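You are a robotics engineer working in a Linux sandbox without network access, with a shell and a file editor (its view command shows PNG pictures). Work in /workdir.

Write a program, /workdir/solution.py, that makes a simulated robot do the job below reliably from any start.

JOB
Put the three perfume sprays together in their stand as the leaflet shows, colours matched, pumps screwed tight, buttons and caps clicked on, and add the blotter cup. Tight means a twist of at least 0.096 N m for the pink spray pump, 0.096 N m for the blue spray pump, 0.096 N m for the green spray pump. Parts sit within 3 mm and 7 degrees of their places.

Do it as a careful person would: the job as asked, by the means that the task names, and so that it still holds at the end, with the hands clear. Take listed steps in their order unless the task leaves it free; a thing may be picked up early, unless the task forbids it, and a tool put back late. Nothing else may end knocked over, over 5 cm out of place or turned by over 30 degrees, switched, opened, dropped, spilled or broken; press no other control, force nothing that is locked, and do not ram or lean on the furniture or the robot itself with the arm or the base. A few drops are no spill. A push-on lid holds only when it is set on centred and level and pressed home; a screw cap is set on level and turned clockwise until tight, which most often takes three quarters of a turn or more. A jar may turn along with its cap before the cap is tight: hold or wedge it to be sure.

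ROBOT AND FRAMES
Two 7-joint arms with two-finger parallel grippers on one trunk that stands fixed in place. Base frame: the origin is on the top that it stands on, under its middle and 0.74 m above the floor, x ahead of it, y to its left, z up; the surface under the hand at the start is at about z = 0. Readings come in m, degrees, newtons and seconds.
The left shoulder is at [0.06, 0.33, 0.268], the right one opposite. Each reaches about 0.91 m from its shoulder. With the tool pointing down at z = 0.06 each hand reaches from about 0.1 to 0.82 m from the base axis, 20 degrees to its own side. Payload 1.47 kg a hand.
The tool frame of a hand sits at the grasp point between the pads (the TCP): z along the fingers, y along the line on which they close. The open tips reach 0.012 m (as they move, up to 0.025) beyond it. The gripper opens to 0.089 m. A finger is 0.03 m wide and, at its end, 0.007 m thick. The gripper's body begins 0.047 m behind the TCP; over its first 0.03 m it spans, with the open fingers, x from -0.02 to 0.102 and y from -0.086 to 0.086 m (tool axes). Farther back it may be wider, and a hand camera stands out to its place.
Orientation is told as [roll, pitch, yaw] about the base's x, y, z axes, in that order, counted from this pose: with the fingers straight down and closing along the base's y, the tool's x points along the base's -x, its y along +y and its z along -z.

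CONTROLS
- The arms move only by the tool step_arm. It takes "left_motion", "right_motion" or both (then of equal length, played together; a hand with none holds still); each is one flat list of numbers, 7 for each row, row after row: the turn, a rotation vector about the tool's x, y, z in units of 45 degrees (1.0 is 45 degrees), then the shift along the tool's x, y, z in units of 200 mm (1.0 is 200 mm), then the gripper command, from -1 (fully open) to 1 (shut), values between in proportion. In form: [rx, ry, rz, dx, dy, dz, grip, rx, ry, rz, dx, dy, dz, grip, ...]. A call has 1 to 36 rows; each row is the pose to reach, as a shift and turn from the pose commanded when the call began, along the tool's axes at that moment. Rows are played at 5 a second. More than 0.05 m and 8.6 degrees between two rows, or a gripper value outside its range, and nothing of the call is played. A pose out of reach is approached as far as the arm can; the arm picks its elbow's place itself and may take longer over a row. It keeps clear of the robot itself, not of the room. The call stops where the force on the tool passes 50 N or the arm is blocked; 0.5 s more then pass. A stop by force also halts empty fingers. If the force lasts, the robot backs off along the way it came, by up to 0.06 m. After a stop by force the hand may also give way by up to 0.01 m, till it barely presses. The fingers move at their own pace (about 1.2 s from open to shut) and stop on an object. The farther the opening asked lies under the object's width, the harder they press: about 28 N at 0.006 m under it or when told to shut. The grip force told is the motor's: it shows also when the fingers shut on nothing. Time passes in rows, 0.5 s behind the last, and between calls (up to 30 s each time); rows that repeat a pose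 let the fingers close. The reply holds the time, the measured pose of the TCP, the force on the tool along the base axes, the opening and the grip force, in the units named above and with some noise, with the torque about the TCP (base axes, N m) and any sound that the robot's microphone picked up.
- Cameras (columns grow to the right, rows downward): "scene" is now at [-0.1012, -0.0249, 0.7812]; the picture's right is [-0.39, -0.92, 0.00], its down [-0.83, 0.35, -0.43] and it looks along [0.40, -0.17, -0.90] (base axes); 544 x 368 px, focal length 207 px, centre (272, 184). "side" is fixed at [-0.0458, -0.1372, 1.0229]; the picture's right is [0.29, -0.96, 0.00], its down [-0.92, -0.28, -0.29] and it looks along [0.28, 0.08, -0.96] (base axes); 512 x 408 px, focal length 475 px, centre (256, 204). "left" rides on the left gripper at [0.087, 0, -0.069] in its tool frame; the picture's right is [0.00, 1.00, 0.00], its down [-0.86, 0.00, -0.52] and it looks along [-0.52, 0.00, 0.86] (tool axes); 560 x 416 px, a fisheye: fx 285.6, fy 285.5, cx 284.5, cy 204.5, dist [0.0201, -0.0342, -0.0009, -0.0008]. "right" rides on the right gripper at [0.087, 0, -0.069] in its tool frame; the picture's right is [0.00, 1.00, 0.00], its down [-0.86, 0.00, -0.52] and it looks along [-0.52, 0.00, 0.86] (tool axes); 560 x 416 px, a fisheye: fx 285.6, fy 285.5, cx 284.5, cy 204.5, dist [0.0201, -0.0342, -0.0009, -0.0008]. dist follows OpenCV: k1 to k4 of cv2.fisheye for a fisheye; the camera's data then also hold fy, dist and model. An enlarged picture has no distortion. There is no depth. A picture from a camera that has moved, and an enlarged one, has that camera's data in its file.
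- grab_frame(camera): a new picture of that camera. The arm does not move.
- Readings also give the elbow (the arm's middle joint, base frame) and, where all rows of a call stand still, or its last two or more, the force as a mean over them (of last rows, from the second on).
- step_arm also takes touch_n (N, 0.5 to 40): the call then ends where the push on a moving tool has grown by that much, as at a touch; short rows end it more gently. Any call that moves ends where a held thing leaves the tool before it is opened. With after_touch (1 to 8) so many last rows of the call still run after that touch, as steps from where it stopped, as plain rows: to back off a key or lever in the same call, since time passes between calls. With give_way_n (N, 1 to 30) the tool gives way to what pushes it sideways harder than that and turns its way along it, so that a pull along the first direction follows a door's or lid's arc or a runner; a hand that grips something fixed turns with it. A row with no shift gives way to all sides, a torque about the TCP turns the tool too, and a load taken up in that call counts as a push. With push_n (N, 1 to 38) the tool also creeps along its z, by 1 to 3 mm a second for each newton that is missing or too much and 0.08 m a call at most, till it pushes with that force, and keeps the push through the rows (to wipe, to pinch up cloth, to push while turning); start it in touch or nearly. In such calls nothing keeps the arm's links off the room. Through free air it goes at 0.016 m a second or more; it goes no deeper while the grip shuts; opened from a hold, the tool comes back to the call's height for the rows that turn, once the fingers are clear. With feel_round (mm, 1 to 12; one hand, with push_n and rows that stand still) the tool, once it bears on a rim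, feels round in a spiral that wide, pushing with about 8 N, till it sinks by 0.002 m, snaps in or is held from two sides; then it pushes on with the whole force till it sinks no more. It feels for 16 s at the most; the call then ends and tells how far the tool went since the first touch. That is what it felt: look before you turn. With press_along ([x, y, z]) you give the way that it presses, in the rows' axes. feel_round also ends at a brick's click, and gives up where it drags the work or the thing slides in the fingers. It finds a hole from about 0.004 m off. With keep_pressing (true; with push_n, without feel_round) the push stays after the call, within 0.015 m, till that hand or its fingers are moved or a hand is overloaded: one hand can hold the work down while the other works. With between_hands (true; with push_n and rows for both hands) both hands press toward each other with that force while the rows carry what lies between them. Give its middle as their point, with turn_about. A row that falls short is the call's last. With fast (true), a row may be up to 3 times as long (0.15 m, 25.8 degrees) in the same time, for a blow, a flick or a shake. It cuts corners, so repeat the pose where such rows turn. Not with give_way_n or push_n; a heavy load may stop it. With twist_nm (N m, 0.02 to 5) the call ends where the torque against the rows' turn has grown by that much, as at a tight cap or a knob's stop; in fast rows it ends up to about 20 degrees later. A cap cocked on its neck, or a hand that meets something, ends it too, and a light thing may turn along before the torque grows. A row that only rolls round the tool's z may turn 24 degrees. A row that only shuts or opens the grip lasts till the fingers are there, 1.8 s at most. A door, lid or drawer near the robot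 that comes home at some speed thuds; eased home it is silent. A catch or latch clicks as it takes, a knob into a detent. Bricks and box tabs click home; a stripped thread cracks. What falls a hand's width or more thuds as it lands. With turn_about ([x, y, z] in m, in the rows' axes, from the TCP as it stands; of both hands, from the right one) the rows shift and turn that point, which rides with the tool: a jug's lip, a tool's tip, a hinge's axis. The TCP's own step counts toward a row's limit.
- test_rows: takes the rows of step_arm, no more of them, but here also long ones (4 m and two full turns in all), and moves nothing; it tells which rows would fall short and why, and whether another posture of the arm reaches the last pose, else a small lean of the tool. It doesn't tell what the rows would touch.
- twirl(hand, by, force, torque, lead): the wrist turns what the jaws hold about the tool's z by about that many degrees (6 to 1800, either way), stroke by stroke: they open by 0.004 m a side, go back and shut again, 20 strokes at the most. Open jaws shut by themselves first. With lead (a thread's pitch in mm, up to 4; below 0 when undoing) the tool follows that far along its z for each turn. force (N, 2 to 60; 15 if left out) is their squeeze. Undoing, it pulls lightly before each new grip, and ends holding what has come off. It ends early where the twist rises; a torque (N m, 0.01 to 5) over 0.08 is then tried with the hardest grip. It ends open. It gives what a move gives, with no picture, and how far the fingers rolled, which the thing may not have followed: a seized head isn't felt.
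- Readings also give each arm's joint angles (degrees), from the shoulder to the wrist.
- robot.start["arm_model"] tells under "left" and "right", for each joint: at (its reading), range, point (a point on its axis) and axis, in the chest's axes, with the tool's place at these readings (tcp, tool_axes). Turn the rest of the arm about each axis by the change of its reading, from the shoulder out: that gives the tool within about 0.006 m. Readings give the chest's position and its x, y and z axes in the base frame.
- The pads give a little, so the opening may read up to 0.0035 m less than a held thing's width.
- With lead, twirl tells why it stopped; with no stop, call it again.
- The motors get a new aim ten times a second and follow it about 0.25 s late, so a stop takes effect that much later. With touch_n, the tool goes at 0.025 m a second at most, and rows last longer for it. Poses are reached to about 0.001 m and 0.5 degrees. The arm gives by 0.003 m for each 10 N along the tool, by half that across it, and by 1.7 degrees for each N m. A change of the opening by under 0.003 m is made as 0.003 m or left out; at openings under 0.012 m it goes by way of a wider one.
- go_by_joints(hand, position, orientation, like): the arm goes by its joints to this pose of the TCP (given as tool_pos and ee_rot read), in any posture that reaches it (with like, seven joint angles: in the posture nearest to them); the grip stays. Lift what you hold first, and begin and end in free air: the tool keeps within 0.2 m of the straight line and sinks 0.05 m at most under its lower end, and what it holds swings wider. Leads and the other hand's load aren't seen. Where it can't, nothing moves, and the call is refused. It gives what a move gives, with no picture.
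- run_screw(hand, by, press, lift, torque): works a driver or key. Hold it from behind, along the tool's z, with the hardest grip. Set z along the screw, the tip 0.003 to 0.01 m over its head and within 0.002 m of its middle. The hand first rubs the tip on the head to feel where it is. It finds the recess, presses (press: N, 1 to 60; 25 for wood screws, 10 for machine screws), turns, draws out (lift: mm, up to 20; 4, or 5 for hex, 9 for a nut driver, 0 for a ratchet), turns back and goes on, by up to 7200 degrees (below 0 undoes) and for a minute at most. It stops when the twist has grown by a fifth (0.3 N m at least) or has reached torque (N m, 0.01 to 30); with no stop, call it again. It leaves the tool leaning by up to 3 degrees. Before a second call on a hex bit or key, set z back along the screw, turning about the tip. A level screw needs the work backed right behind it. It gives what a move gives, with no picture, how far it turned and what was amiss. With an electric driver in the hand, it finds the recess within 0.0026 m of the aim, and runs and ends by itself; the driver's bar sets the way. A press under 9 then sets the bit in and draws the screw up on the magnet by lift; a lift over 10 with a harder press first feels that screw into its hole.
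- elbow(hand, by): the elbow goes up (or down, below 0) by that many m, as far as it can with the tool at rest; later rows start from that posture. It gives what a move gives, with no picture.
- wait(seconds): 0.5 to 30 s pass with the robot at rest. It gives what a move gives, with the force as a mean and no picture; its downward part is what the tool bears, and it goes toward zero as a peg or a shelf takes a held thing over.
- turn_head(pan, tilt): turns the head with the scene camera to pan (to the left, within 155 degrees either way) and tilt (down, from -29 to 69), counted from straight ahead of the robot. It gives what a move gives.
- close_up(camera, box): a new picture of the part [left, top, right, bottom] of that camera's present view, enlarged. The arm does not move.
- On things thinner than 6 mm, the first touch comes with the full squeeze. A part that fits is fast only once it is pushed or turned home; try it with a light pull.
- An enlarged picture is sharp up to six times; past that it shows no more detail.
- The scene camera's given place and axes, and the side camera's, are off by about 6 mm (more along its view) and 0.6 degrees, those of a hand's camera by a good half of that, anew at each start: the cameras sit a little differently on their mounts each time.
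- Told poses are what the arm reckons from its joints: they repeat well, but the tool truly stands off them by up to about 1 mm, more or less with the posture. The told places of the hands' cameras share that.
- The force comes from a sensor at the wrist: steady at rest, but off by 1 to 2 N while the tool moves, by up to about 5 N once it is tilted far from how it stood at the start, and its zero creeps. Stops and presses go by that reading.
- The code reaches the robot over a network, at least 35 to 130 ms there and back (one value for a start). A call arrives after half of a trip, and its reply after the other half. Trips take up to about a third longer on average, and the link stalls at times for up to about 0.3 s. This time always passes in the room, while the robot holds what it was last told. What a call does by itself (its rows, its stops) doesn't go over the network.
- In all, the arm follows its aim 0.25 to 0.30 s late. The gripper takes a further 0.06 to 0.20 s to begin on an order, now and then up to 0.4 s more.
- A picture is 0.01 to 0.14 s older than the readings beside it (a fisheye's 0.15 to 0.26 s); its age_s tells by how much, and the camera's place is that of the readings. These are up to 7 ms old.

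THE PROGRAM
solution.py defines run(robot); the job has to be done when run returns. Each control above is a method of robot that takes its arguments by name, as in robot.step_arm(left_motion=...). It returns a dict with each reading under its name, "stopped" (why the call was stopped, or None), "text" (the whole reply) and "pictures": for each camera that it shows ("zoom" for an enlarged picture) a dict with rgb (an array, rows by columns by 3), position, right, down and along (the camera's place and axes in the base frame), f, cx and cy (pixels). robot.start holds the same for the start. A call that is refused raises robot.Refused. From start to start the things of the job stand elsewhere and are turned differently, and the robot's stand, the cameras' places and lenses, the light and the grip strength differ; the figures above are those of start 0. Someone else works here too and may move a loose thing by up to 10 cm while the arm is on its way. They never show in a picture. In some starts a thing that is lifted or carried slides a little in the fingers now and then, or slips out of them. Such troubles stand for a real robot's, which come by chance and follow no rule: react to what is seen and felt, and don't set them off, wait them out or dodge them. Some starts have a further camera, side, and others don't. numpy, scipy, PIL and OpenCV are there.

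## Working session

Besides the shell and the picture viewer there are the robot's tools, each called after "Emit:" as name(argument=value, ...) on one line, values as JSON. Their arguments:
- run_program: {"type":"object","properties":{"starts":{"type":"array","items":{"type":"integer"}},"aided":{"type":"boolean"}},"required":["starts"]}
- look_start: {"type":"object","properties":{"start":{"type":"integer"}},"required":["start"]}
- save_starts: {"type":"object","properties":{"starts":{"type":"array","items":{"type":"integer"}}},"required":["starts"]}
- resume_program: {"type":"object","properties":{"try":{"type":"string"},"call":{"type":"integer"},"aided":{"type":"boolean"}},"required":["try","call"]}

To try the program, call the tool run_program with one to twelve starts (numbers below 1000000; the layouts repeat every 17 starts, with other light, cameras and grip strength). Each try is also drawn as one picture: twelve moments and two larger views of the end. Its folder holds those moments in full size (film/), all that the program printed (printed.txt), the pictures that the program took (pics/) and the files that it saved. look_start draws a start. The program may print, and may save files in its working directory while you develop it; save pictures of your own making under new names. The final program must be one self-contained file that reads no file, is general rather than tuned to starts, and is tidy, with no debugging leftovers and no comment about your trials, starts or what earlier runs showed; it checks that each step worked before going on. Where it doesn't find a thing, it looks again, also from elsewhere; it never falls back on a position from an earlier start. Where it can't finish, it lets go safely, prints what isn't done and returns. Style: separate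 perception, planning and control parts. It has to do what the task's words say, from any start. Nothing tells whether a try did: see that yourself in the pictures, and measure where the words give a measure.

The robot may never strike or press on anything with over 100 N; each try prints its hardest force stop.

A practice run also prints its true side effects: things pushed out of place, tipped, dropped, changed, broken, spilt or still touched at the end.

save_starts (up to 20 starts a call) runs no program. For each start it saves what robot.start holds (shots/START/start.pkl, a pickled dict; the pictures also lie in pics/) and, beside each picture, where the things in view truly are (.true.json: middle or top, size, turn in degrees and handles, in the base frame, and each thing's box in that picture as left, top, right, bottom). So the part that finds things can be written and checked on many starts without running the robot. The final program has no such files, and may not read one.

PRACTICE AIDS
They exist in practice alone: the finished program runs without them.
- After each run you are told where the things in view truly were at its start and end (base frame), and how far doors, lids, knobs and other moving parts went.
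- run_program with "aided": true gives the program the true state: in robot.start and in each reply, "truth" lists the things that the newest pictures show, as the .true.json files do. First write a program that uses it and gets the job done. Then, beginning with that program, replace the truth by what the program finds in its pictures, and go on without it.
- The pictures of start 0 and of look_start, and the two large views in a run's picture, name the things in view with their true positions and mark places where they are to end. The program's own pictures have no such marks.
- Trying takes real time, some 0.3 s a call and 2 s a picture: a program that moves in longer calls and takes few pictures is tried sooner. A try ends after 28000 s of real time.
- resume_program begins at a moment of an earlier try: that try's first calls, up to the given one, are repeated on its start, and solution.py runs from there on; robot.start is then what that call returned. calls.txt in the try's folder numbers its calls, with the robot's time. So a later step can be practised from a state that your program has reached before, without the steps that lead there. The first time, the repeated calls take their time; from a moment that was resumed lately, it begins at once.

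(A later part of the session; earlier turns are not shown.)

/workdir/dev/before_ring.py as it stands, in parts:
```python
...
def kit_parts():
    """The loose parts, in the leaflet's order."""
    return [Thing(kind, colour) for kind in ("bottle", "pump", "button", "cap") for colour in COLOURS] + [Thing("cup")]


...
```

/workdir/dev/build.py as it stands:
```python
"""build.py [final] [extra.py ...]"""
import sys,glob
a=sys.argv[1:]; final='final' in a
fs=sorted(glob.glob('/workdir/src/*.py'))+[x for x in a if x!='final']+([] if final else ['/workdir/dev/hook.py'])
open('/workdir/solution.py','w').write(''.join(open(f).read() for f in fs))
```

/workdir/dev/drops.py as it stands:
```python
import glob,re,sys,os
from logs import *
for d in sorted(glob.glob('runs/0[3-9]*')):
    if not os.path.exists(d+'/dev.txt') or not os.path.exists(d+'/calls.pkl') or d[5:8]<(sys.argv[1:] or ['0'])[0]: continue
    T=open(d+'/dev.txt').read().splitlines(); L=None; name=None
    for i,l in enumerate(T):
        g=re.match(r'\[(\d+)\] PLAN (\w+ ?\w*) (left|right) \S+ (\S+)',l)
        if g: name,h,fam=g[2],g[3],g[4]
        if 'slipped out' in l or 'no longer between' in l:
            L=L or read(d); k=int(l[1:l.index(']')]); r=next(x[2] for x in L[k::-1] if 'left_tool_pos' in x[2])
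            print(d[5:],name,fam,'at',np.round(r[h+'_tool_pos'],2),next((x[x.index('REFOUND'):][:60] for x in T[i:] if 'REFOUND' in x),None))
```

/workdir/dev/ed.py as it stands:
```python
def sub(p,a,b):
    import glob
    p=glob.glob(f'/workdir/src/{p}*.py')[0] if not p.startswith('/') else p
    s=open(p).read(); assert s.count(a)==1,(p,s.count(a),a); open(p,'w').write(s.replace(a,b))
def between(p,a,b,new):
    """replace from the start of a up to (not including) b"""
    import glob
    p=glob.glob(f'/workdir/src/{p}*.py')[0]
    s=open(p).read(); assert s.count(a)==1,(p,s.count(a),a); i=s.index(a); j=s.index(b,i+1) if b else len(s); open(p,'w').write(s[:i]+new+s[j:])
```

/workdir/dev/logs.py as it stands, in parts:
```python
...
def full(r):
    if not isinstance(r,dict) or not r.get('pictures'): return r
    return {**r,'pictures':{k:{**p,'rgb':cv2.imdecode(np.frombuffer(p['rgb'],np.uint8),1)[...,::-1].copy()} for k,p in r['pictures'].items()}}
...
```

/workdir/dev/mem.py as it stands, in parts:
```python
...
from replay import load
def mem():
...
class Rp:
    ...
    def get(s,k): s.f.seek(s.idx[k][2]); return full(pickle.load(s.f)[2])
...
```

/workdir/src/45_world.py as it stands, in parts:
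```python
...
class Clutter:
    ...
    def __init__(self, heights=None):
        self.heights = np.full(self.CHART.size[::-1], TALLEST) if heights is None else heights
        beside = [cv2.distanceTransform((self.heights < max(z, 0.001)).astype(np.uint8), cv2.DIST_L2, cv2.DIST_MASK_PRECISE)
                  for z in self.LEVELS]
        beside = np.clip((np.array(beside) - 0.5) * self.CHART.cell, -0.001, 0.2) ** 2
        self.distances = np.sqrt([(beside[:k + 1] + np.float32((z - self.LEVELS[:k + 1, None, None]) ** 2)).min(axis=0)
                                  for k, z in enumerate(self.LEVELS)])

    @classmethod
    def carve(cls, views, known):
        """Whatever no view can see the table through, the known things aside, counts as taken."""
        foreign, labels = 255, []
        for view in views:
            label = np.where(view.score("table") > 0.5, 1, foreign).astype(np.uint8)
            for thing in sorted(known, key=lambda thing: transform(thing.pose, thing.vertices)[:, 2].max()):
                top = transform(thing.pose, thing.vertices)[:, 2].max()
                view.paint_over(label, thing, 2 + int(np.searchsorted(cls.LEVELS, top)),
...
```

```bash
cd /workdir && export PYTHONPATH=dev:$PYTHONPATH OMP_NUM_THREADS=1; env | grep -i -E "malloc|preload|glibc"; python3 - <<'E'
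from ed import *
between('45','        beside = [cv2.distanceTransform','    @classmethod','''        squares = np.full((len(self.LEVELS), *self.heights.shape), np.inf, np.float32)
        for k, z in enumerate(self.LEVELS):
            cells = cv2.distanceTransform((self.heights < max(z, 0.001)).astype(np.uint8), cv2.DIST_L2, cv2.DIST_MASK_PRECISE)
            beside = np.clip((cells - 0.5) * self.CHART.cell, -0.001, 0.2) ** 2
            for level, above in zip(squares[k:], self.LEVELS[k:] - z):
                np.minimum(level, beside + np.float32(above ** 2), out=level)
        self.distances = np.sqrt(squares, out=squares)

''')
sub('/workdir/dev/mem.py',"return f'{r[0]}/{r[2]-r[1]}'","c,p=tracemalloc.get_traced_memory(); tracemalloc.reset_peak(); return f'{r[0]} (traced {c>>20}/{p>>20})'")
sub('/workdir/dev/mem.py',"def mem():","import tracemalloc\nif os.environ.get('V'): tracemalloc.start()\ndef mem():")
sub('/workdir/dev/mem.py',"kit_parts()[:9]","kit_parts()[:5]")
E
V=1 python3 dev/mem.py 055_start216
```

```text
fit_mount 83 (traced 43/45) -> 96 (traced 43/72) cpu 0
fit_mount 84 (traced 43/45) -> 96 (traced 43/72) cpu 0
find_slab 98 (traced 57/59) -> 101 (traced 57/114) cpu 3
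find_slab 101 (traced 57/57) -> 101 (traced 57/114) cpu 3
find_spots 101 (traced 57/57) -> 168 (traced 57/113) cpu 6
zoom 168 (traced 57/57) -> 209 (traced 163/164) cpu 3
choose_parts 209 (traced 163/164) -> 209 (traced 163/164) cpu 7
refine_mount 209 (traced 163/163) -> 222 (traced 163/176) cpu 2
refine_mount 222 (traced 163/163) -> 225 (traced 163/180) cpu 3
carve 225 (traced 163/165) -> 278 (traced 183/228) cpu 12
find_far_edge 259 (traced 163/183) -> 259 (traced 163/174) cpu 2
055_start216 cpu 84 mem 259 (traced 41/163) found 15 err mean 0.66 max 1.3 cup 0.735 10347 [ 89.11   0.47 -70.99] [ 84.34  -2.21 -65.41]
transfer 259 (traced 41/41) -> 260 (traced 43/48) cpu 2
transfer 260 (traced 43/43) -> 260 (traced 43/48) cpu 0
transfer 260 (traced 43/43) -> 260 (traced 43/48) cpu 1
transfer 260 (traced 43/43) -> 262 (traced 45/99) cpu 65
transfer 262 (traced 45/45) -> 262 (traced 45/99) cpu 29
```

```bash
cd /workdir && export PYTHONPATH=dev:$PYTHONPATH OMP_NUM_THREADS=1; ls runs | grep -E "^0(48|51|53|55)" | xargs -n 1 -P 2 python3 dev/mem.py 2>&1 | cut -c1-110
```

```text
048_start27 cpu 37 mem 242 (traced 0/0) found 15 err mean 0.63 max 1.1 blue bottle 0.73 11999 [ 86.84   0.49 -
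048_start26 cpu 40 mem 235 (traced 0/0) found 15 err mean 0.49 max 0.9 green button 0.73 11489 [ 87.36   0.51 
048_start30 cpu 34 mem 222 (traced 0/0) found 15 err mean 0.91 max 1.4 pink pump 0.73 11115 [ 83.82  -1.19 -70
048_start31 cpu 38 mem 251 (traced 0/0) found 15 err mean 0.46 max 0.9 cup 0.73 9880 [ 86.59  -1.42 -69.  ] [ 
051_start101 cpu 38 mem 242 (traced 0/0) found 15 err mean 0.60 max 1.1 pink button 0.73 9740 [ 87.62  -1.25 -
051_start102 cpu 35 mem 236 (traced 0/0) found 15 err mean 0.90 max 2.7 blue cap 0.735 10278 [ 82.44  -0.3  -6
051_start103 cpu 30 mem 231 (traced 0/0) found 15 err mean 0.92 max 2.0 green button 0.735 11557 [ 87.45   4.5
051_start104 cpu 32 mem 233 (traced 0/0) found 15 err mean 0.60 max 1.1 cup 0.73 9695 [ 91.54  -0.48 -69.99] [
053_start105 cpu 42 mem 248 (traced 0/0) found 15 err mean 0.42 max 0.8 blue button 0.73 10186 [ 89.93  -0.25 
053_start109 cpu 40 mem 233 (traced 0/0) found 15 err mean 1.09 max 1.8 cup 0.73 10549 [ 90.11   3.46 -72.49] 
053_start115 cpu 59 mem 227 (traced 0/0) found 15 err mean 0.56 max 1.2 green button 0.73 11182 [ 85.77  -2.08
053_start119 cpu 69 mem 291 (traced 0/0) found 15 err mean 0.85 max 1.8 pink pump 0.73 10499 [ 92.36   0.75 -7
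055_start215 cpu 55 mem 228 (traced 0/0) found 15 err mean 0.50 max 1.1 blue pump 0.73 11485 [ 87.74   0.81 -6
055_start216 cpu 57 mem 238 (traced 0/0) found 15 err mean 0.66 max 1.3 cup 0.735 10347 [ 89.11   0.47 -70.99]
```

```bash
cd /workdir && python3 dev/build.py dev/spy.py && python3 -m pyflakes solution.py 2>&1 | head -5
```

```text
python3.13: No module named pyflakes
```

Emit:
run_program(starts=[306,307,308,309,310,311,312,313,314], aided=true)

```text
start 306: the program ran to its end; ended at 1598 s after 876 calls; force stops 0; side effects: none; picture: runs/056_start306/film.png
truly, at the start (base frame, m): marble perfume stand middle [0.264, -0.039, 0.014], turned -91.0 degrees; pink perfume bottle middle [0.17, 0.154, 0.031], turned -72.0 degrees; blue perfume bottle middle [0.189, 0.094, 0.031], turned 40.0 degrees; green perfume bottle middle [0.359, 0.218, 0.031], turned 145.0 degrees; blotter cup middle [0.155, -0.216, 0.042], turned 121.0 degrees; pink spray pump middle [0.391, -0.346, 0.012], turned 102.0 degrees; pink spray button middle [0.436, -0.032, 0.007], turned 153.0 degrees; pink spray cap middle [0.386, 0.026, 0.014], turned 84.0 degrees; blue spray pump middle [0.165, 0.019, 0.012], turned 129.0 degrees; blue spray button middle [0.186, -0.17, 0.007], turned -105.0 degrees; blue spray cap middle [0.153, 0.252, 0.014], turned 29.0 degrees; green spray pump middle [0.184, -0.286, 0.012], turned 33.0 degrees; green spray button middle [0.307, -0.391, 0.007], turned 161.0 degrees; green spray cap middle [0.454, 0.251, 0.014], turned -77.0 degrees; perfume spray leaflet middle [0.571, -0.009, 0.133], turned -86.0 degrees; pump holder middle [0.328, -0.25, 0.025], turned -87.0 degrees
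truly, at the end (base frame, m): marble perfume stand middle [0.264, -0.039, 0.014], turned -91.0 degrees; pink perfume bottle middle [0.265, 0.053, 0.043], turned -91.0 degrees; blue perfume bottle middle [0.264, -0.008, 0.043], turned 89.0 degrees; green perfume bottle middle [0.264, -0.071, 0.043], turned 89.0 degrees; blotter cup middle [0.263, -0.132, 0.054], turned 61.0 degrees; pink spray pump middle [0.265, 0.053, 0.062], turned 73.0 degrees; pink spray button middle [0.265, 0.053, 0.092], turned -123.0 degrees; pink spray cap middle [0.265, 0.053, 0.091], turned 84.0 degrees; blue spray pump middle [0.264, -0.008, 0.062], turned -93.0 degrees; blue spray button middle [0.264, -0.008, 0.092], turned -75.0 degrees; blue spray cap middle [0.264, -0.008, 0.091], turned 99.0 degrees; green spray pump middle [0.264, -0.071, 0.062], turned 161.0 degrees; green spray button middle [0.264, -0.071, 0.092], turned 175.0 degrees; green spray cap middle [0.264, -0.071, 0.091], turned -138.0 degrees; stepped side middle [0.215, 0.675, 0.083], turned -90.0 degrees; stepped side middle [0.215, 0.72, 0.083], turned -90.0 degrees

start 307: the program ran to its end; ended at 1677 s after 964 calls; force stops 0; side effects: none; picture: runs/056_start307/film.png
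truly, at the start (base frame, m): marble perfume stand middle [0.325, -0.145, 0.014], turned -90.0 degrees; pink perfume bottle middle [0.424, -0.275, 0.031], turned -89.0 degrees; blue perfume bottle middle [0.413, -0.161, 0.031], turned -125.0 degrees; green perfume bottle middle [0.237, -0.029, 0.031], turned -108.0 degrees; blotter cup middle [0.186, -0.393, 0.042], turned -177.0 degrees; pink spray pump middle [0.229, -0.276, 0.012], turned -7.0 degrees; pink spray button middle [0.206, 0.053, 0.007], turned 24.0 degrees; pink spray cap middle [0.359, 0.091, 0.014], turned 67.0 degrees; blue spray pump middle [0.258, -0.204, 0.012], turned 111.0 degrees; blue spray button middle [0.165, -0.252, 0.007], turned 133.0 degrees; blue spray cap middle [0.156, 0.007, 0.014], turned -74.0 degrees; green spray pump middle [0.177, -0.081, 0.012], turned 56.0 degrees; green spray button middle [0.156, 0.076, 0.007], turned 98.0 degrees; green spray cap middle [0.357, 0.212, 0.014], turned -6.0 degrees; perfume spray leaflet middle [0.604, -0.04, 0.133], turned -93.0 degrees; pump holder middle [0.32, -0.34, 0.025], turned -90.0 degrees
truly, at the end (base frame, m): marble perfume stand middle [0.325, -0.145, 0.014], turned -90.0 degrees; pink perfume bottle middle [0.325, -0.052, 0.043], turned -90.0 degrees; blue perfume bottle middle [0.325, -0.114, 0.043], turned -90.0 degrees; green perfume bottle middle [0.325, -0.176, 0.043], turned -90.0 degrees; blotter cup middle [0.326, -0.238, 0.054], turned -177.0 degrees; pink spray pump middle [0.325, -0.052, 0.062], turned 116.0 degrees; pink spray button middle [0.325, -0.052, 0.092], turned -14.0 degrees; pink spray cap middle [0.325, -0.052, 0.091], turned 52.0 degrees; blue spray pump middle [0.325, -0.114, 0.062], turned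 172.0 degrees; blue spray button middle [0.325, -0.114, 0.093], turned 51.0 degrees; blue spray cap middle [0.325, -0.114, 0.091], turned -73.0 degrees; green spray pump middle [0.325, -0.176, 0.062], turned 166.0 degrees; green spray button middle [0.325, -0.176, 0.092], turned 59.0 degrees; green spray cap middle [0.325, -0.176, 0.091], turned -52.0 degrees; stepped side middle [0.215, 0.62, 0.083], turned -90.0 degrees; stepped side middle [0.215, 0.575, 0.083], turned -90.0 degrees

start 308: the program ran to its end; ended at 2906 s after 1582 calls; force stops 0; side effects: none; picture: runs/056_start308/film.png
truly, at the start (base frame, m): marble perfume stand middle [0.325, -0.045, 0.014], turned -90.0 degrees; pink perfume bottle middle [0.431, 0.061, 0.031], turned -103.0 degrees; blue perfume bottle middle [0.403, -0.021, 0.031], turned 170.0 degrees; green perfume bottle middle [0.271, 0.133, 0.031], turned -141.0 degrees; blotter cup middle [0.451, -0.331, 0.042], turned -82.0 degrees; pink spray pump middle [0.263, -0.043, 0.012], turned -95.0 degrees; pink spray button middle [0.264, 0.041, 0.007], turned -156.0 degrees; pink spray cap middle [0.442, -0.072, 0.014], turned 90.0 degrees; blue spray pump middle [0.177, -0.084, 0.012], turned -169.0 degrees; blue spray button middle [0.4, -0.149, 0.007], turned -93.0 degrees; blue spray cap middle [0.217, -0.021, 0.014], turned -82.0 degrees; green spray pump middle [0.172, -0.009, 0.012], turned -14.0 degrees; green spray button middle [0.168, -0.146, 0.007], turned 67.0 degrees; green spray cap middle [0.181, 0.076, 0.014], turned 116.0 degrees; perfume spray leaflet middle [0.576, 0.063, 0.133], turned -89.0 degrees; pump holder middle [0.32, -0.24, 0.025], turned -90.0 degrees
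truly, at the end (base frame, m): marble perfume stand middle [0.325, -0.045, 0.014], turned -90.0 degrees; pink perfume bottle middle [0.325, 0.048, 0.043], turned 90.0 degrees; blue perfume bottle middle [0.325, -0.014, 0.043], turned -90.0 degrees; green perfume bottle middle [0.325, -0.076, 0.043], turned -90.0 degrees; blotter cup middle [0.325, -0.139, 0.054], turned -83.0 degrees; pink spray pump middle [0.325, 0.048, 0.062], turned 95.0 degrees; pink spray button middle [0.325, 0.048, 0.092], turned 113.0 degrees; pink spray cap middle [0.325, 0.048, 0.091], turned -164.0 degrees; blue spray pump middle [0.325, -0.014, 0.062], turned -104.0 degrees; blue spray button middle [0.325, -0.014, 0.092], turned -99.0 degrees; blue spray cap middle [0.325, -0.014, 0.091], turned 27.0 degrees; green spray pump middle [0.325, -0.076, 0.062], turned 14.0 degrees; green spray button middle [0.325, -0.076, 0.092], turned 84.0 degrees; green spray cap middle [0.325, -0.076, 0.091], turned 86.0 degrees; stepped side middle [0.215, 0.675, 0.083], turned -90.0 degrees; stepped side middle [0.215, 0.72, 0.083], turned -90.0 degrees

start 309: the program ran to its end; ended at 2533 s after 1303 calls; force stops 0; side effects: none; picture: runs/056_start309/film.png
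truly, at the start (base frame, m): marble perfume stand middle [0.314, 0.011, 0.014], turned -91.0 degrees; pink perfume bottle middle [0.404, -0.061, 0.031], turned -30.0 degrees; blue perfume bottle middle [0.456, 0.345, 0.031], turned -160.0 degrees; green perfume bottle middle [0.145, 0.024, 0.031], turned 75.0 degrees; blotter cup middle [0.186, -0.187, 0.042], turned 84.0 degrees; pink spray pump middle [0.234, 0.053, 0.012], turned -117.0 degrees; pink spray button middle [0.406, -0.288, 0.007], turned 6.0 degrees; pink spray cap middle [0.27, 0.181, 0.014], turned 121.0 degrees; blue spray pump middle [0.398, -0.24, 0.012], turned 0.0 degrees; blue spray button middle [0.246, -0.08, 0.007], turned -39.0 degrees; blue spray cap middle [0.151, -0.084, 0.014], turned 63.0 degrees; green spray pump middle [0.437, 0.061, 0.012], turned 136.0 degrees; green spray button middle [0.208, 0.278, 0.007], turned -144.0 degrees; green spray cap middle [0.229, 0.005, 0.014], turned 171.0 degrees; pump holder middle [0.32, -0.19, 0.025], turned -90.0 degrees; perfume spray leaflet middle [0.606, -0.06, 0.133], turned -87.0 degrees
truly, at the end (base frame, m): marble perfume stand middle [0.314, 0.011, 0.014], turned -91.0 degrees; pink perfume bottle middle [0.316, 0.104, 0.043], turned -91.0 degrees; blue perfume bottle middle [0.315, 0.042, 0.043], turned 88.0 degrees; green perfume bottle middle [0.313, -0.019, 0.043], turned 89.0 degrees; blotter cup middle [0.186, -0.187, 0.042], turned 84.0 degrees; pink spray pump middle [0.316, 0.104, 0.062], turned 20.0 degrees; pink spray button middle [0.316, 0.104, 0.092], turned 60.0 degrees; pink spray cap middle [0.316, 0.104, 0.091], turned 105.0 degrees; blue spray pump middle [0.315, 0.042, 0.062], turned -74.0 degrees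; blue spray button middle [0.315, 0.042, 0.092], turned -41.0 degrees; blue spray cap middle [0.315, 0.042, 0.091], turned 122.0 degrees; green spray pump middle [0.313, -0.019, 0.062], turned -52.0 degrees; green spray button middle [0.313, -0.019, 0.092], turned -111.0 degrees; green spray cap middle [0.229, 0.005, 0.014], turned 171.0 degrees; stepped side middle [0.215, 0.725, 0.083], turned -90.0 degrees; stepped side middle [0.215, 0.77, 0.083], turned -90.0 degrees

start 310: the program ran to its end; ended at 1385 s after 720 calls; force stops 0; side effects: none; picture: runs/056_start310/film.png
truly, at the start (base frame, m): marble perfume stand middle [0.281, -0.002, 0.014], turned 105.0 degrees; pink perfume bottle middle [0.246, 0.167, 0.031], turned 106.0 degrees; blue perfume bottle middle [0.151, 0.15, 0.031], turned -41.0 degrees; green perfume bottle middle [0.304, 0.2, 0.031], turned -38.0 degrees; blotter cup middle [0.12, -0.13, 0.042], turned 5.0 degrees; pink spray pump middle [0.378, -0.18, 0.012], turned 92.0 degrees; pink spray button middle [0.372, 0.094, 0.007], turned 9.0 degrees; pink spray cap middle [0.28, 0.355, 0.014], turned -171.0 degrees; blue spray pump middle [0.357, -0.31, 0.012], turned 127.0 degrees; blue spray button middle [0.037, -0.169, 0.007], turned -126.0 degrees; blue spray cap middle [0.317, 0.265, 0.014], turned 178.0 degrees; green spray pump middle [0.177, -0.283, 0.012], turned 94.0 degrees; green spray button middle [0.374, -0.03, 0.007], turned -17.0 degrees; green spray cap middle [0.183, -0.015, 0.014], turned 2.0 degrees; perfume spray leaflet middle [0.548, -0.109, 0.133], turned -97.0 degrees; pump holder middle [0.263, -0.234, 0.025], turned -98.0 degrees
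truly, at the end (base frame, m): marble perfume stand middle [0.281, -0.002, 0.014], turned 105.0 degrees; pink perfume bottle middle [0.306, -0.092, 0.043], turned 105.0 degrees; blue perfume bottle middle [0.289, -0.032, 0.043], turned 106.0 degrees; green perfume bottle middle [0.273, 0.028, 0.043], turned -73.0 degrees; blotter cup middle [0.12, -0.13, 0.042], turned 5.0 degrees; pink spray pump middle [0.306, -0.092, 0.062], turned 62.0 degrees; pink spray button middle [0.306, -0.092, 0.092], turned -1.0 degrees; pink spray cap middle [0.28, 0.355, 0.014], turned -171.0 degrees; blue spray pump middle [0.289, -0.032, 0.062], turned 30.0 degrees; blue spray button middle [0.037, -0.169, 0.007], turned -126.0 degrees; blue spray cap middle [0.317, 0.265, 0.014], turned 178.0 degrees; green spray pump middle [0.273, 0.028, 0.062], turned 20.0 degrees; green spray button middle [0.374, -0.03, 0.007], turned -17.0 degrees; green spray cap middle [0.183, -0.015, 0.014], turned 2.0 degrees; stepped side middle [0.165, 0.675, 0.083], turned -90.0 degrees; stepped side middle [0.165, 0.72, 0.083], turned -90.0 degrees

start 311: the program ran to its end; ended at 557 s after 427 calls; force stops 0; side effects: none; picture: runs/056_start311/film.png
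truly, at the start (base frame, m): marble perfume stand middle [0.318, 0.014, 0.014], turned -85.0 degrees; pink perfume bottle middle [0.21, 0.151, 0.031], turned 45.0 degrees; blue perfume bottle middle [0.272, 0.245, 0.031], turned -176.0 degrees; green perfume bottle middle [0.079, 0.068, 0.031], turned 154.0 degrees; blotter cup middle [0.403, -0.268, 0.042], turned -107.0 degrees; pink spray pump middle [0.168, 0.053, 0.012], turned 162.0 degrees; pink spray button middle [0.14, -0.234, 0.007], turned -39.0 degrees; pink spray cap middle [0.449, 0.078, 0.014], turned 167.0 degrees; blue spray pump middle [0.334, -0.325, 0.012], turned -168.0 degrees; blue spray button middle [0.465, -0.009, 0.007], turned -153.0 degrees; blue spray cap middle [0.22, 0.253, 0.014], turned -154.0 degrees; green spray pump middle [0.211, -0.069, 0.012], turned 65.0 degrees; green spray button middle [0.254, 0.366, 0.007], turned 133.0 degrees; green spray cap middle [0.465, 0.299, 0.014], turned -142.0 degrees; pump holder middle [0.32, -0.19, 0.025], turned -90.0 degrees; perfume spray leaflet middle [0.605, -0.041, 0.133], turned -90.0 degrees
truly, at the end (base frame, m): marble perfume stand middle [0.318, 0.014, 0.014], turned -85.0 degrees; pink perfume bottle middle [0.309, 0.106, 0.043], turned 95.0 degrees; blue perfume bottle middle [0.315, 0.045, 0.043], turned -85.0 degrees; green perfume bottle middle [0.079, 0.068, 0.031], turned 154.0 degrees; blotter cup middle [0.403, -0.268, 0.042], turned -107.0 degrees; pink spray pump middle [0.168, 0.053, 0.012], turned 162.0 degrees; pink spray button middle [0.14, -0.234, 0.007], turned -39.0 degrees; pink spray cap middle [0.449, 0.078, 0.014], turned 167.0 degrees; blue spray pump middle [0.334, -0.325, 0.012], turned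 -168.0 degrees; blue spray button middle [0.465, -0.009, 0.007], turned -153.0 degrees; blue spray cap middle [0.22, 0.253, 0.014], turned -154.0 degrees; green spray pump middle [0.211, -0.069, 0.012], turned 65.0 degrees; green spray button middle [0.254, 0.366, 0.007], turned 133.0 degrees; green spray cap middle [0.465, 0.299, 0.014], turned -142.0 degrees; stepped side middle [0.215, 0.725, 0.083], turned -90.0 degrees; stepped side middle [0.215, 0.77, 0.083], turned -90.0 degrees

start 312: the program ran to its end; ended at 1391 s after 803 calls; force stops 0; side effects: none; picture: runs/056_start312/film.png
truly, at the start (base frame, m): marble perfume stand middle [0.295, -0.036, 0.014], turned -103.0 degrees; pink perfume bottle middle [0.457, 0.06, 0.031], turned 88.0 degrees; blue perfume bottle middle [0.395, -0.094, 0.031], turned 81.0 degrees; green perfume bottle middle [0.089, 0.06, 0.031], turned 158.0 degrees; blotter cup middle [0.217, -0.364, 0.042], turned 55.0 degrees; pink spray pump middle [0.398, -0.007, 0.012], turned 130.0 degrees; pink spray button middle [0.111, -0.052, 0.007], turned -135.0 degrees; pink spray cap middle [0.168, 0.252, 0.014], turned 27.0 degrees; blue spray pump middle [0.411, 0.05, 0.012], turned -100.0 degrees; blue spray button middle [0.145, 0.16, 0.007], turned -131.0 degrees; blue spray cap middle [0.343, 0.2, 0.014], turned -150.0 degrees; green spray pump middle [0.149, -0.177, 0.012], turned 37.0 degrees; green spray button middle [0.152, 0.026, 0.007], turned 30.0 degrees; green spray cap middle [0.284, 0.134, 0.014], turned 168.0 degrees; perfume spray leaflet middle [0.589, -0.121, 0.133], turned -91.0 degrees; pump holder middle [0.32, -0.24, 0.025], turned -90.0 degrees
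truly, at the end (base frame, m): marble perfume stand middle [0.295, -0.036, 0.014], turned -103.0 degrees; pink perfume bottle middle [0.317, 0.055, 0.043], turned -103.0 degrees; blue perfume bottle middle [0.303, -0.005, 0.043], turned 77.0 degrees; green perfume bottle middle [0.288, -0.066, 0.043], turned 77.0 degrees; blotter cup middle [0.274, -0.127, 0.054], turned -154.0 degrees; pink spray pump middle [0.317, 0.055, 0.062], turned -5.0 degrees; pink spray button middle [0.316, 0.055, 0.093], turned -118.0 degrees; pink spray cap middle [0.317, 0.055, 0.091], turned 89.0 degrees; blue spray pump middle [0.303, -0.005, 0.062], turned -48.0 degrees; blue spray button middle [0.303, -0.005, 0.092], turned -85.0 degrees; blue spray cap middle [0.303, -0.005, 0.091], turned -166.0 degrees; green spray pump middle [0.288, -0.066, 0.062], turned -1.0 degrees; green spray button middle [0.288, -0.066, 0.092], turned 2.0 degrees; green spray cap middle [0.288, -0.066, 0.091], turned 143.0 degrees; stepped side middle [0.215, 0.675, 0.083], turned -90.0 degrees; stepped side middle [0.215, 0.72, 0.083], turned -90.0 degrees

start 313: the program ran to its end; ended at 1634 s after 948 calls; force stops 0; side effects: none; picture: runs/056_start313/film.png
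truly, at the start (base frame, m): marble perfume stand middle [0.325, -0.095, 0.014], turned -90.0 degrees; pink perfume bottle middle [0.363, 0.089, 0.031], turned -7.0 degrees; blue perfume bottle middle [0.481, 0.133, 0.031], turned 143.0 degrees; green perfume bottle middle [0.408, -0.186, 0.031], turned 47.0 degrees; blotter cup middle [0.143, -0.128, 0.042], turned -88.0 degrees; pink spray pump middle [0.172, -0.331, 0.012], turned 147.0 degrees; pink spray button middle [0.368, 0.146, 0.007], turned -115.0 degrees; pink spray cap middle [0.175, -0.043, 0.014], turned -84.0 degrees; blue spray pump middle [0.245, -0.103, 0.012], turned -25.0 degrees; blue spray button middle [0.401, -0.132, 0.007], turned 96.0 degrees; blue spray cap middle [0.282, 0.194, 0.014], turned 175.0 degrees; green spray pump middle [0.396, -0.04, 0.012], turned -59.0 degrees; green spray button middle [0.313, 0.061, 0.007], turned -57.0 degrees; green spray cap middle [0.464, 0.031, 0.014], turned -176.0 degrees; perfume spray leaflet middle [0.614, -0.128, 0.133], turned -90.0 degrees; pump holder middle [0.32, -0.29, 0.025], turned -90.0 degrees
truly, at the end (base frame, m): marble perfume stand middle [0.325, -0.095, 0.014], turned -90.0 degrees; pink perfume bottle middle [0.325, -0.002, 0.043], turned -89.0 degrees; blue perfume bottle middle [0.325, -0.064, 0.043], turned 91.0 degrees; green perfume bottle middle [0.325, -0.126, 0.043], turned 90.0 degrees; blotter cup middle [0.325, -0.188, 0.054], turned -72.0 degrees; pink spray pump middle [0.325, -0.002, 0.062], turned 98.0 degrees; pink spray button middle [0.325, -0.002, 0.092], turned -124.0 degrees; pink spray cap middle [0.325, -0.002, 0.091], turned -54.0 degrees; blue spray pump middle [0.325, -0.064, 0.062], turned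 -89.0 degrees; blue spray button middle [0.325, -0.064, 0.092], turned 100.0 degrees; blue spray cap middle [0.325, -0.064, 0.091], turned 159.0 degrees; green spray pump middle [0.325, -0.126, 0.062], turned 17.0 degrees; green spray button middle [0.325, -0.126, 0.092], turned -72.0 degrees; green spray cap middle [0.325, -0.126, 0.091], turned -71.0 degrees; stepped side middle [0.215, 0.67, 0.083], turned -90.0 degrees; stepped side middle [0.215, 0.625, 0.083], turned -90.0 degrees

start 314: the program ran to its end; ended at 3242 s after 2410 calls; force stops 0; side effects: sp pump blue is still touched; picture: runs/056_start314/film.png
truly, at the start (base frame, m): marble perfume stand middle [0.325, 0.405, 0.014], turned -90.0 degrees; pink perfume bottle middle [0.269, 0.572, 0.031], turned -6.0 degrees; blue perfume bottle middle [0.343, 0.688, 0.031], turned 177.0 degrees; green perfume bottle middle [0.464, 0.629, 0.031], turned -102.0 degrees; blotter cup middle [0.442, 0.293, 0.042], turned 68.0 degrees; pink spray pump middle [0.392, 0.456, 0.012], turned 36.0 degrees; pink spray button middle [0.089, 0.544, 0.007], turned 114.0 degrees; pink spray cap middle [0.446, 0.37, 0.014], turned -128.0 degrees; blue spray pump middle [0.128, 0.058, 0.012], turned 132.0 degrees; blue spray button middle [0.132, 0.22, 0.007], turned 139.0 degrees; blue spray cap middle [0.185, 0.495, 0.014], turned -119.0 degrees; green spray pump middle [0.248, 0.296, 0.012], turned -34.0 degrees; green spray button middle [0.179, 0.597, 0.007], turned 122.0 degrees; green spray cap middle [0.244, 0.429, 0.014], turned -131.0 degrees; powder brush middle [0.445, -0.017, 0.034], turned -90.0 degrees; orange eyeshadow pan middle [0.372, 0.016, 0.008], turned -90.0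 degrees
truly, at the end (base frame, m): marble perfume stand middle [0.325, 0.405, 0.014], turned -90.0 degrees; pink perfume bottle middle [0.325, 0.498, 0.043], turned -88.0 degrees; blue perfume bottle middle [0.325, 0.436, 0.043], turned 90.0 degrees; green perfume bottle middle [0.325, 0.374, 0.043], turned -90.0 degrees; blotter cup middle [0.442, 0.293, 0.042], turned 68.0 degrees; pink spray pump middle [0.325, 0.498, 0.062], turned -167.0 degrees; pink spray button middle [0.089, 0.544, 0.007], turned 114.0 degrees; pink spray cap middle [0.446, 0.37, 0.014], turned -128.0 degrees; blue spray pump middle [0.336, 0.658, 0.333], turned -49.0 degrees; blue spray cap middle [0.185, 0.495, 0.014], turned -119.0 degrees; green spray pump middle [0.248, 0.296, 0.012], turned -34.0 degrees; green spray button middle [0.179, 0.597, 0.007], turned 122.0 degrees; green spray cap middle [0.244, 0.429, 0.014], turned -131.0 degrees; palette mirror middle [0.393, -0.47, 0.049], turned -90.0 degrees; eyeshadow brush middle [0.336, -0.47, 0.026], turned -90.0 degrees; brush holder middle [0.365, -0.47, 0.015], turned -90.0 degrees
```

```bash
cd /workdir && export PYTHONPATH=dev:$PYTHONPATH OMP_NUM_THREADS=1; for s in 306 307 308 309 310 311 312 313 314; do d=runs/056_start$s; echo == $s vetoes $(grep -c VETO $d/dev.txt); grep -E "Trouble|Stopped|real s|CRASH" $d/dev.txt | cut -c1-100 | awk 'NR<=14{print} {last=$0} END{if(NR>14) print "...",NR,last}'; done
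```

```text
== 306 vetoes 3
[404] Trouble: the posture that the right arm took leaves it too little room.
[412] Trouble: the blue pump is 5 mm and 0 degrees off where it was.
[502] Trouble: the green pump is 5 mm and 0 degrees off where it was.
[701] Trouble: the green button is not seen on its seat.
[876] real s 3010 cpu 425 MB 311 {'step_arm': 1337, 'test_rows': 307, 'close_up': 284, 'go_by_joints
== 307 vetoes 3
[538] Trouble: the pink button is not seen where it was.
[871] Trouble: the cup is not seen where it was.
[964] real s 2933 cpu 362 MB 304 {'step_arm': 1438, 'test_rows': 245, 'close_up': 282, 'go_by_joints
== 308 vetoes 6
[391] Trouble: the posture that the right arm took leaves it too little room.
[823] Trouble: the part slipped out of the left hand.
[882] Trouble: the blue cap is 25 mm and 1 degrees off where it was.
[890] Trouble: the blue cap is not seen where it was.
[943] Trouble: the blue cap is 24 mm and 2 degrees off where it was.
[950] Trouble: the blue cap is 24 mm and 3 degrees off where it was.
[961] Trouble: the blue cap is 25 mm and 1 degrees off where it was.
[968] Trouble: the blue cap is 25 mm and 1 degrees off where it was.
[979] Trouble: the blue cap is 25 mm and 3 degrees off where it was.
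[986] Trouble: the blue cap is 25 mm and 3 degrees off where it was.
[997] Trouble: the blue cap is 25 mm and 1 degrees off where it was.
[1004] Trouble: the blue cap is 25 mm and 1 degrees off where it was.
[1015] Trouble: the blue cap is 25 mm and 2 degrees off where it was.
[1022] Trouble: the blue cap is not seen where it was.
... 17 [1582] real s 5090 cpu 1031 MB 298 {'step_arm': 2211, 'test_rows': 683, 'go_by_joints': 124, 'close_
== 309 vetoes 0
[835] Trouble: the green cap is not seen where it was.
[881] Trouble: the fingers shut to 29.9 mm on the green cap.
[924] Trouble: the green cap is not seen where it was.
[965] Trouble: the green cap is not seen where it was.
[1008] Trouble: the green cap is not seen where it was.
[1048] Trouble: the green cap is not seen where it was.
[1088] Trouble: the green cap is not seen where it was.
[1129] Trouble: the green cap is not seen where it was.
[1169] Trouble: the green cap is 5 mm and 7 degrees off where it was.
[1176] Trouble: the green cap is not seen where it was.
[1217] Trouble: the green cap is 6 mm and 7 degrees off where it was.
[1227] Trouble: the green cap is not seen where it was.
[1270] Trouble: the right hand touched something on its way in.
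[1282] Trouble: the green cap is 10 mm and 0 degrees off where it was.
... 17 [1303] real s 4562 cpu 1138 MB 338 {'step_arm': 1729, 'test_rows': 611, 'close_up': 368, 'go_by_join
== 310 vetoes 1
[623] Trouble: no safe way to do the next step was found.
[670] Trouble: no safe way to do the next step was found.
[715] Stopped: no safe way to do the next step was found.
[720] real s 2423 cpu 259 MB 308 {'step_arm': 1030, 'test_rows': 189, 'close_up': 241, 'go_by_joints
== 311 vetoes 0
[325] Trouble: no safe way to do the next step was found.
[374] Trouble: no safe way to do the next step was found.
[422] Stopped: no safe way to do the next step was found.
[427] real s 1035 cpu 89 MB 332 {'step_arm': 501, 'test_rows': 70, 'close_up': 190, 'go_by_joints': 
== 312 vetoes 2
[803] real s 2576 cpu 278 MB 308 {'step_arm': 1175, 'test_rows': 200, 'go_by_joints': 54, 'close_up'
== 313 vetoes 0
[359] Trouble: the posture that the right arm took leaves it too little room.
[449] Trouble: the posture that the right arm took leaves it too little room.
[457] Trouble: the blue pump is 5 mm and 0 degrees off where it was.
[648] Trouble: the blue button is not seen where it was.
[948] real s 2760 cpu 313 MB 308 {'step_arm': 1423, 'test_rows': 235, 'close_up': 279, 'go_by_joints
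== 314 vetoes 0
[451] Trouble: the part slipped out of the left hand.
[613] Trouble: the part slipped out of the left hand.
[675] Trouble: the left arm fell short of a pose (no stop was told).
[878] Trouble: the blue pump does not go down into its place.
[1048] Trouble: the blue pump does not go down into its place.
[1224] Trouble: the blue pump does not go down into its place.
[1392] Trouble: the blue pump does not go down into its place.
[1559] Trouble: the blue pump does not go down into its place.
[1723] Trouble: the blue pump does not go down into its place.
[1847] Trouble: the blue pump does not go down into its place.
[1978] Trouble: the blue pump does not go down into its place.
[2113] Trouble: the blue pump does not go down into its place.
[2233] Trouble: the blue pump does not go down into its place.
[2237] Trouble: the part slipped out of the left hand.
... 18 [2410] real s 5816 cpu 448 MB 442 {'step_arm': 4224, 'test_rows': 308, 'go_by_joints': 32, 'close_up
```

```bash
cd /workdir && export PYTHONPATH=dev:$PYTHONPATH OMP_NUM_THREADS=1; grep -E "PLAN (blue button|green bottle|cup)|VETO|Trouble" runs/038_start21/dev.txt runs/038_start22/dev.txt | cut -c1-200; cat dev/t28.py; cat src/25_models.py
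```

```text
runs/038_start21/dev.txt:[279] PLAN green bottle right 0.2 lean0 w24 u0 v3 to[0.273 0.028 0.012] | c0.1 tilt0 cam-38 o38 e1 l1 | c0.0 tilt0 cam105 o38 e1 l1 t None
runs/038_start21/dev.txt:[381]   VETO [True, False] row 22: the arm is stretched; short by 0.084 m and 7.0 degrees; anothe
runs/038_start21/dev.txt:[456]   VETO [True, False] row 24: the arm would meet the other arm; short by 0.027 m and 3.0 deg
runs/038_start21/dev.txt:[457]   VETO [True, False] row 22: the arm is stretched; short by 0.019 m and 2.0 degrees; anothe
runs/038_start21/dev.txt:[459]   VETO [False, True] row 31: the arm is stretched; short by 0.01 m and 2.0 degrees; another
runs/038_start21/dev.txt:[562] PLAN blue button right 5.3 lean-30 w13 u12 v3 to[ 0.289 -0.032  0.085] | c2.2 tilt30 cam150 o27 e1 l1 | c1.4 tilt30 cam45 o27 e1 l1 t None
runs/038_start21/dev.txt:[736] PLAN cup right 1.2 lean-15 w34 u3 v-0 to[0.257 0.088 0.012] | c1.0 tilt15 cam75 o48 e1 l1 | c0.2 tilt15 cam60 o48 e1 l1 t None
runs/038_start22/dev.txt:[287] PLAN green bottle right 3.0 lean30 w24 u-2 v-3 to[ 0.321 -0.017  0.012] | c1.6 tilt30 cam154 o30 e1 l1 | c0.8 tilt30 cam95 o38 e1 l1 t None
runs/038_start22/dev.txt:[470]   VETO [True, False] row 23: the arm would meet the other arm; short by 0.014 m and 8.0 deg
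runs/038_start22/dev.txt:[471]   VETO [True, False] row 20: the arm would meet the other arm; short by 0.019 m and 5.0 deg
runs/038_start22/dev.txt:[472]   VETO [True, False] row 25: the arm would meet the other arm; short by 0.011 m and 7.0 deg
runs/038_start22/dev.txt:[473]   VETO [True, False] row 22: the arm would meet the other arm; short by 0.016 m and 8.0 deg
runs/038_start22/dev.txt:[474]   VETO [True, False] row 27: the arm would meet the other arm; short by 0.011 m and 5.0 deg
runs/038_start22/dev.txt:[475]   VETO [True, False] row 16: the arm would meet the other arm; short by 0.007 m and 2.0 deg
runs/038_start22/dev.txt:[476]   VETO [True, False] row 14: the arm would meet the other arm; short by 0.014 m and 2.0 deg
runs/038_start22/dev.txt:[477]   VETO [True, False] row 22: the arm would meet the other arm; short by 0.016 m and 5.0 deg
runs/038_start22/dev.txt:[478]   VETO [True, False] row 19: the arm would meet the other arm; short by 0.008 m and 2.0 deg
runs/038_start22/dev.txt:[479]   VETO [True, False] row 22: the arm would meet the other arm; short by 0.004 m and 2.0 deg
runs/038_start22/dev.txt:[480]   VETO [True, False] row 29: the arm would meet the other arm; short by 0.01 m and 6.0 degr
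runs/038_start22/dev.txt:[520] PLAN blue button left 2.5 lean-15 w13 u3 v2 to[0.316 0.044 0.085] | c0.4 tilt15 cam-150 o27 e1 l1 | c0.4 tilt15 cam-55 o27 e1 l1 t None
runs/038_start22/dev.txt:[666] Trouble: the blue cap is not seen where it was.
runs/038_start22/dev.txt:[707]   VETO [True, False] row 25: the arm would meet the other arm; short by 0.129 m and 0.0 deg
runs/038_start22/dev.txt:[708]   VETO [True, False] row 29: the arm would meet the other arm; short by 0.131 m and 0.0 deg
runs/038_start22/dev.txt:[772] PLAN cup left 0.2 lean0 w34 u0 v-1 to[ 0.327 -0.079  0.012] | c0.2 tilt0 cam-60 o48 e1 l1 | c0.0 tilt0 cam-55 o48 e1 l1 t None
"""plan for a part from a saved state: t28.py run call part"""
import sys,time
from logs import *
R=Run(sys.argv[1]); m=R.m
import os
if os.environ.get("NOTUBE"): m.GRIP_SITES["pump"].pop()
pass; W=R.world(int(sys.argv[2])); P=m.Planner(W,R.chains)
for name in sys.argv[3:]:
  P.forgive()
  for i in range(int(os.environ.get("N",3))):
    t=time.time(); r=P.transfer(W[name])
    if not r: print(name,'none',round(time.time()-t,1)); break
    g=r.grip; c=m.transform(m.inverse(g.pose),W[name].solids[0].centre)
    d=lambda h:f"c{h.cost:.1f} tilt{m.angle_between(h.tool[:3,2],-m.Z):.0f} cam{m.heading(h.tool[:3,0]):.0f} o{h.opening*1000:.0f} own{m.own_clearance(W,[h.tool],h.opening)[0]*1000:.0f}"
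    print(name,r.hand,f"{r.cost:.1f} fam{g.family[0]}/{g.family[1]*15-165} w{g.width*1000:.0f} u{c[0]*1000:.0f} to{r.goal.pose[:3,3].round(3)} |",d(r.pick),'|',d(r.place),round(time.time()-t,1),'s')
    P.vetoes[r.hand].append(r.pick.tool)


# ----------------------------------------------------------------------------
# Models of the kit and of the robot (metres)
# ----------------------------------------------------------------------------

COLOURS = ("pink", "blue", "green")
HANDS = ("left", "right")

WORK_AREA = ((-0.08, -0.75), (0.72, 0.85))
TALLEST = 0.29

STAND_TOP = 0.028
POCKET_FLOOR = 0.012
POCKETS = (-0.093, -0.031, 0.031)
CUP_POCKET = 0.093
BOTTLE_SHOULDER, BOTTLE_TOP = 0.052, 0.061
COLLAR_TOP, CROWN_TOP, STEM_TOP, TUBE_END = 0.0124, 0.0206, 0.0286, -0.0343
COLLAR_HOME = 0.0523
THREAD_PITCH = 0.002
BORES = {"button": 0.0021, "cap": 0.009}
FULL_OPENING = 0.089


def both_ways(half):
    return -half, half


def solids_of(kind, colour=None, seated=False):
    """A thing's solids, its main one first, with z up as it is assembled. seated: as it looks in the stand."""
    sunk = (STAND_TOP - POCKET_FLOOR) * seated
    if kind == "bottle":
        return [Box(both_ways(0.0179), both_ways(0.0119), (sunk, BOTTLE_SHOULDER), colour, 0.0015),
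                Cylinder(0.0069, (BOTTLE_SHOULDER, BOTTLE_TOP), colour, 0.0005)]
    if kind == "pump":
        return [Cylinder(0.0121, (0, COLLAR_TOP), colour, 0.0006),
                Cylinder(0.0084, (COLLAR_TOP, CROWN_TOP), f"gold on {colour}" if seated else "gold", 0.0012),
                Cylinder(0.0019, (CROWN_TOP, STEM_TOP), "white", 0.0008),
                Cylinder(0.0015, (TUBE_END, 0.002), "white", 0.0007)]
    if kind == "button":
        return [Cylinder(0.0065, (0, 0.013), colour, 0.0007)]
    if kind == "cap":
        return [Cylinder(0.012, (0, 0.027), colour, 0.0007)]
    if kind == "cup":
        return [Cylinder(0.0168, (sunk, 0.052), "gold", 0.0005), Cylinder(0.0135, (0.052, 0.083))]
    if kind == "stand":
        x, y = both_ways(0.125), both_ways(0.036)
        return [Box(x, y, (STAND_TOP - 1e-5, STAND_TOP), "white"), Box(x, y, (0, STAND_TOP - 0.002))]
    x, top = both_ways(0.085), both_ways(0.022)
    return [Box(x, top, (0.042, 0.05), "walnut"), Box(x, both_ways(0.03), (0, 0.008), "walnut"),
            Box((0.075, 0.085), top, (0.008, 0.042), "walnut"),
            Box((-0.085, -0.075), top, (0.008, 0.042), "walnut")]


class Thing:
    def __init__(self, kind, colour=None, pose=None, solids=None):
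        self.kind, self.colour = kind, colour
        self.name = f"{colour} {kind}" if colour else kind
        self.solids = solids or solids_of(kind, colour)
        self.pose = pose
        self.vertices = np.vstack([solid.vertices for solid in self.solids])
        self.middle = (self.vertices.min(axis=0) + self.vertices.max(axis=0)) / 2
        self.radius = np.linalg.norm(self.vertices - self.middle, axis=1).max()

    def at(self, pose):
        twin = copy.copy(self)
        twin.pose = pose
        return twin

    def as_seated(self):
        return Thing(self.kind, self.colour, self.pose, solids_of(self.kind, self.colour, seated=True))

    @property
    def centre(self):
        return transform(self.pose, self.middle)

    @property
    def axis(self):
        return self.pose[:3, 2]

    @property
    def bottom(self):
        return transform(self.pose, self.vertices)[:, 2].min()

    def distance(self, points):
        local = transform(inverse(self.pose), points)
        return np.min([solid.distance(local) for solid in self.solids], axis=0)


def kit_parts():
    """The loose parts, in the leaflet's order."""
    return [Thing(kind, colour) for kind in ("bottle", "pump", "button", "cap") for colour in COLOURS] + [Thing("cup")]


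def fingertip(opening):
    """How far the fingers reach past the TCP: they ride on a swinging link."""
    return np.sqrt(0.055 ** 2 - (opening / 2 - 0.009) ** 2) - 0.03004


def finger_solids(opening):
    """Per side: plate with pad, rib, and the links behind them, in the tool frame."""
    face, tip = opening / 2, fingertip(opening)
    pieces = [(0.0155, 0.0, 0.007, 0.040, 0.0005), (0.008, 0.007, 0.014, 0.040, 0.0115),
              (0.016, 0.002, 0.020, 0.060, 0.038), (0.010, 0.015, 0.034, 0.075, 0.047),
              (0.010, 0.015, 0.044, 0.105, 0.062)]
    return [Box(both_ways(x), sorted((side * (face + inner), side * (face + outer))), (tip - back, tip - front))
            for x, inner, outer, back, front in pieces for side in (-1, 1)]


GRIPPER_BODY = [
    Box(both_ways(0.024), both_ways(0.053), (-0.085, -0.047)),
    Box(both_ways(0.033), both_ways(0.052), (-0.120, -0.085)),
    Box(both_ways(0.038), both_ways(0.047), (-0.155, -0.120)),
    Box(both_ways(0.038), (-0.055, 0.038), (-0.190, -0.155)),
    Box((-0.057, -0.030), both_ways(0.019), (-0.127, -0.080)),
    Box((0.073, 0.111), both_ways(0.016), (-0.104, -0.064)),
    Box((0.035, 0.085), both_ways(0.008), (-0.130, -0.088)),
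]


def robot_fixtures(shoulders):
    """The camera mast, and each arm's base with the shoulder as it stands while the arm is parked."""
    mast = [Cylinder(0.05, (0, 0.045)), Box((-0.09, 0.066), both_ways(0.028), (0.045, 0.093)),
            Box((-0.09, 0.025), both_ways(0.028), (0.093, 0.5))]
    fixtures = [Thing("mast", pose=frame(), solids=mast)]
    for shoulder in shoulders:
        bulge = Box((-0.08, 0.03), sorted((0, -0.125 * np.sign(shoulder[1]))), (0.2, 0.35))
        fixtures.append(Thing("base", pose=frame(origin=shoulder * (1, 1, 0)),
                              solids=[Cylinder(0.066, (0, 0.16)), Cylinder(0.08, (0.16, 0.33)), bulge]))
    return fixtures


def gripper_at(tool, opening):
    return Thing("gripper", pose=tool, solids=finger_solids(opening) + GRIPPER_BODY)
```

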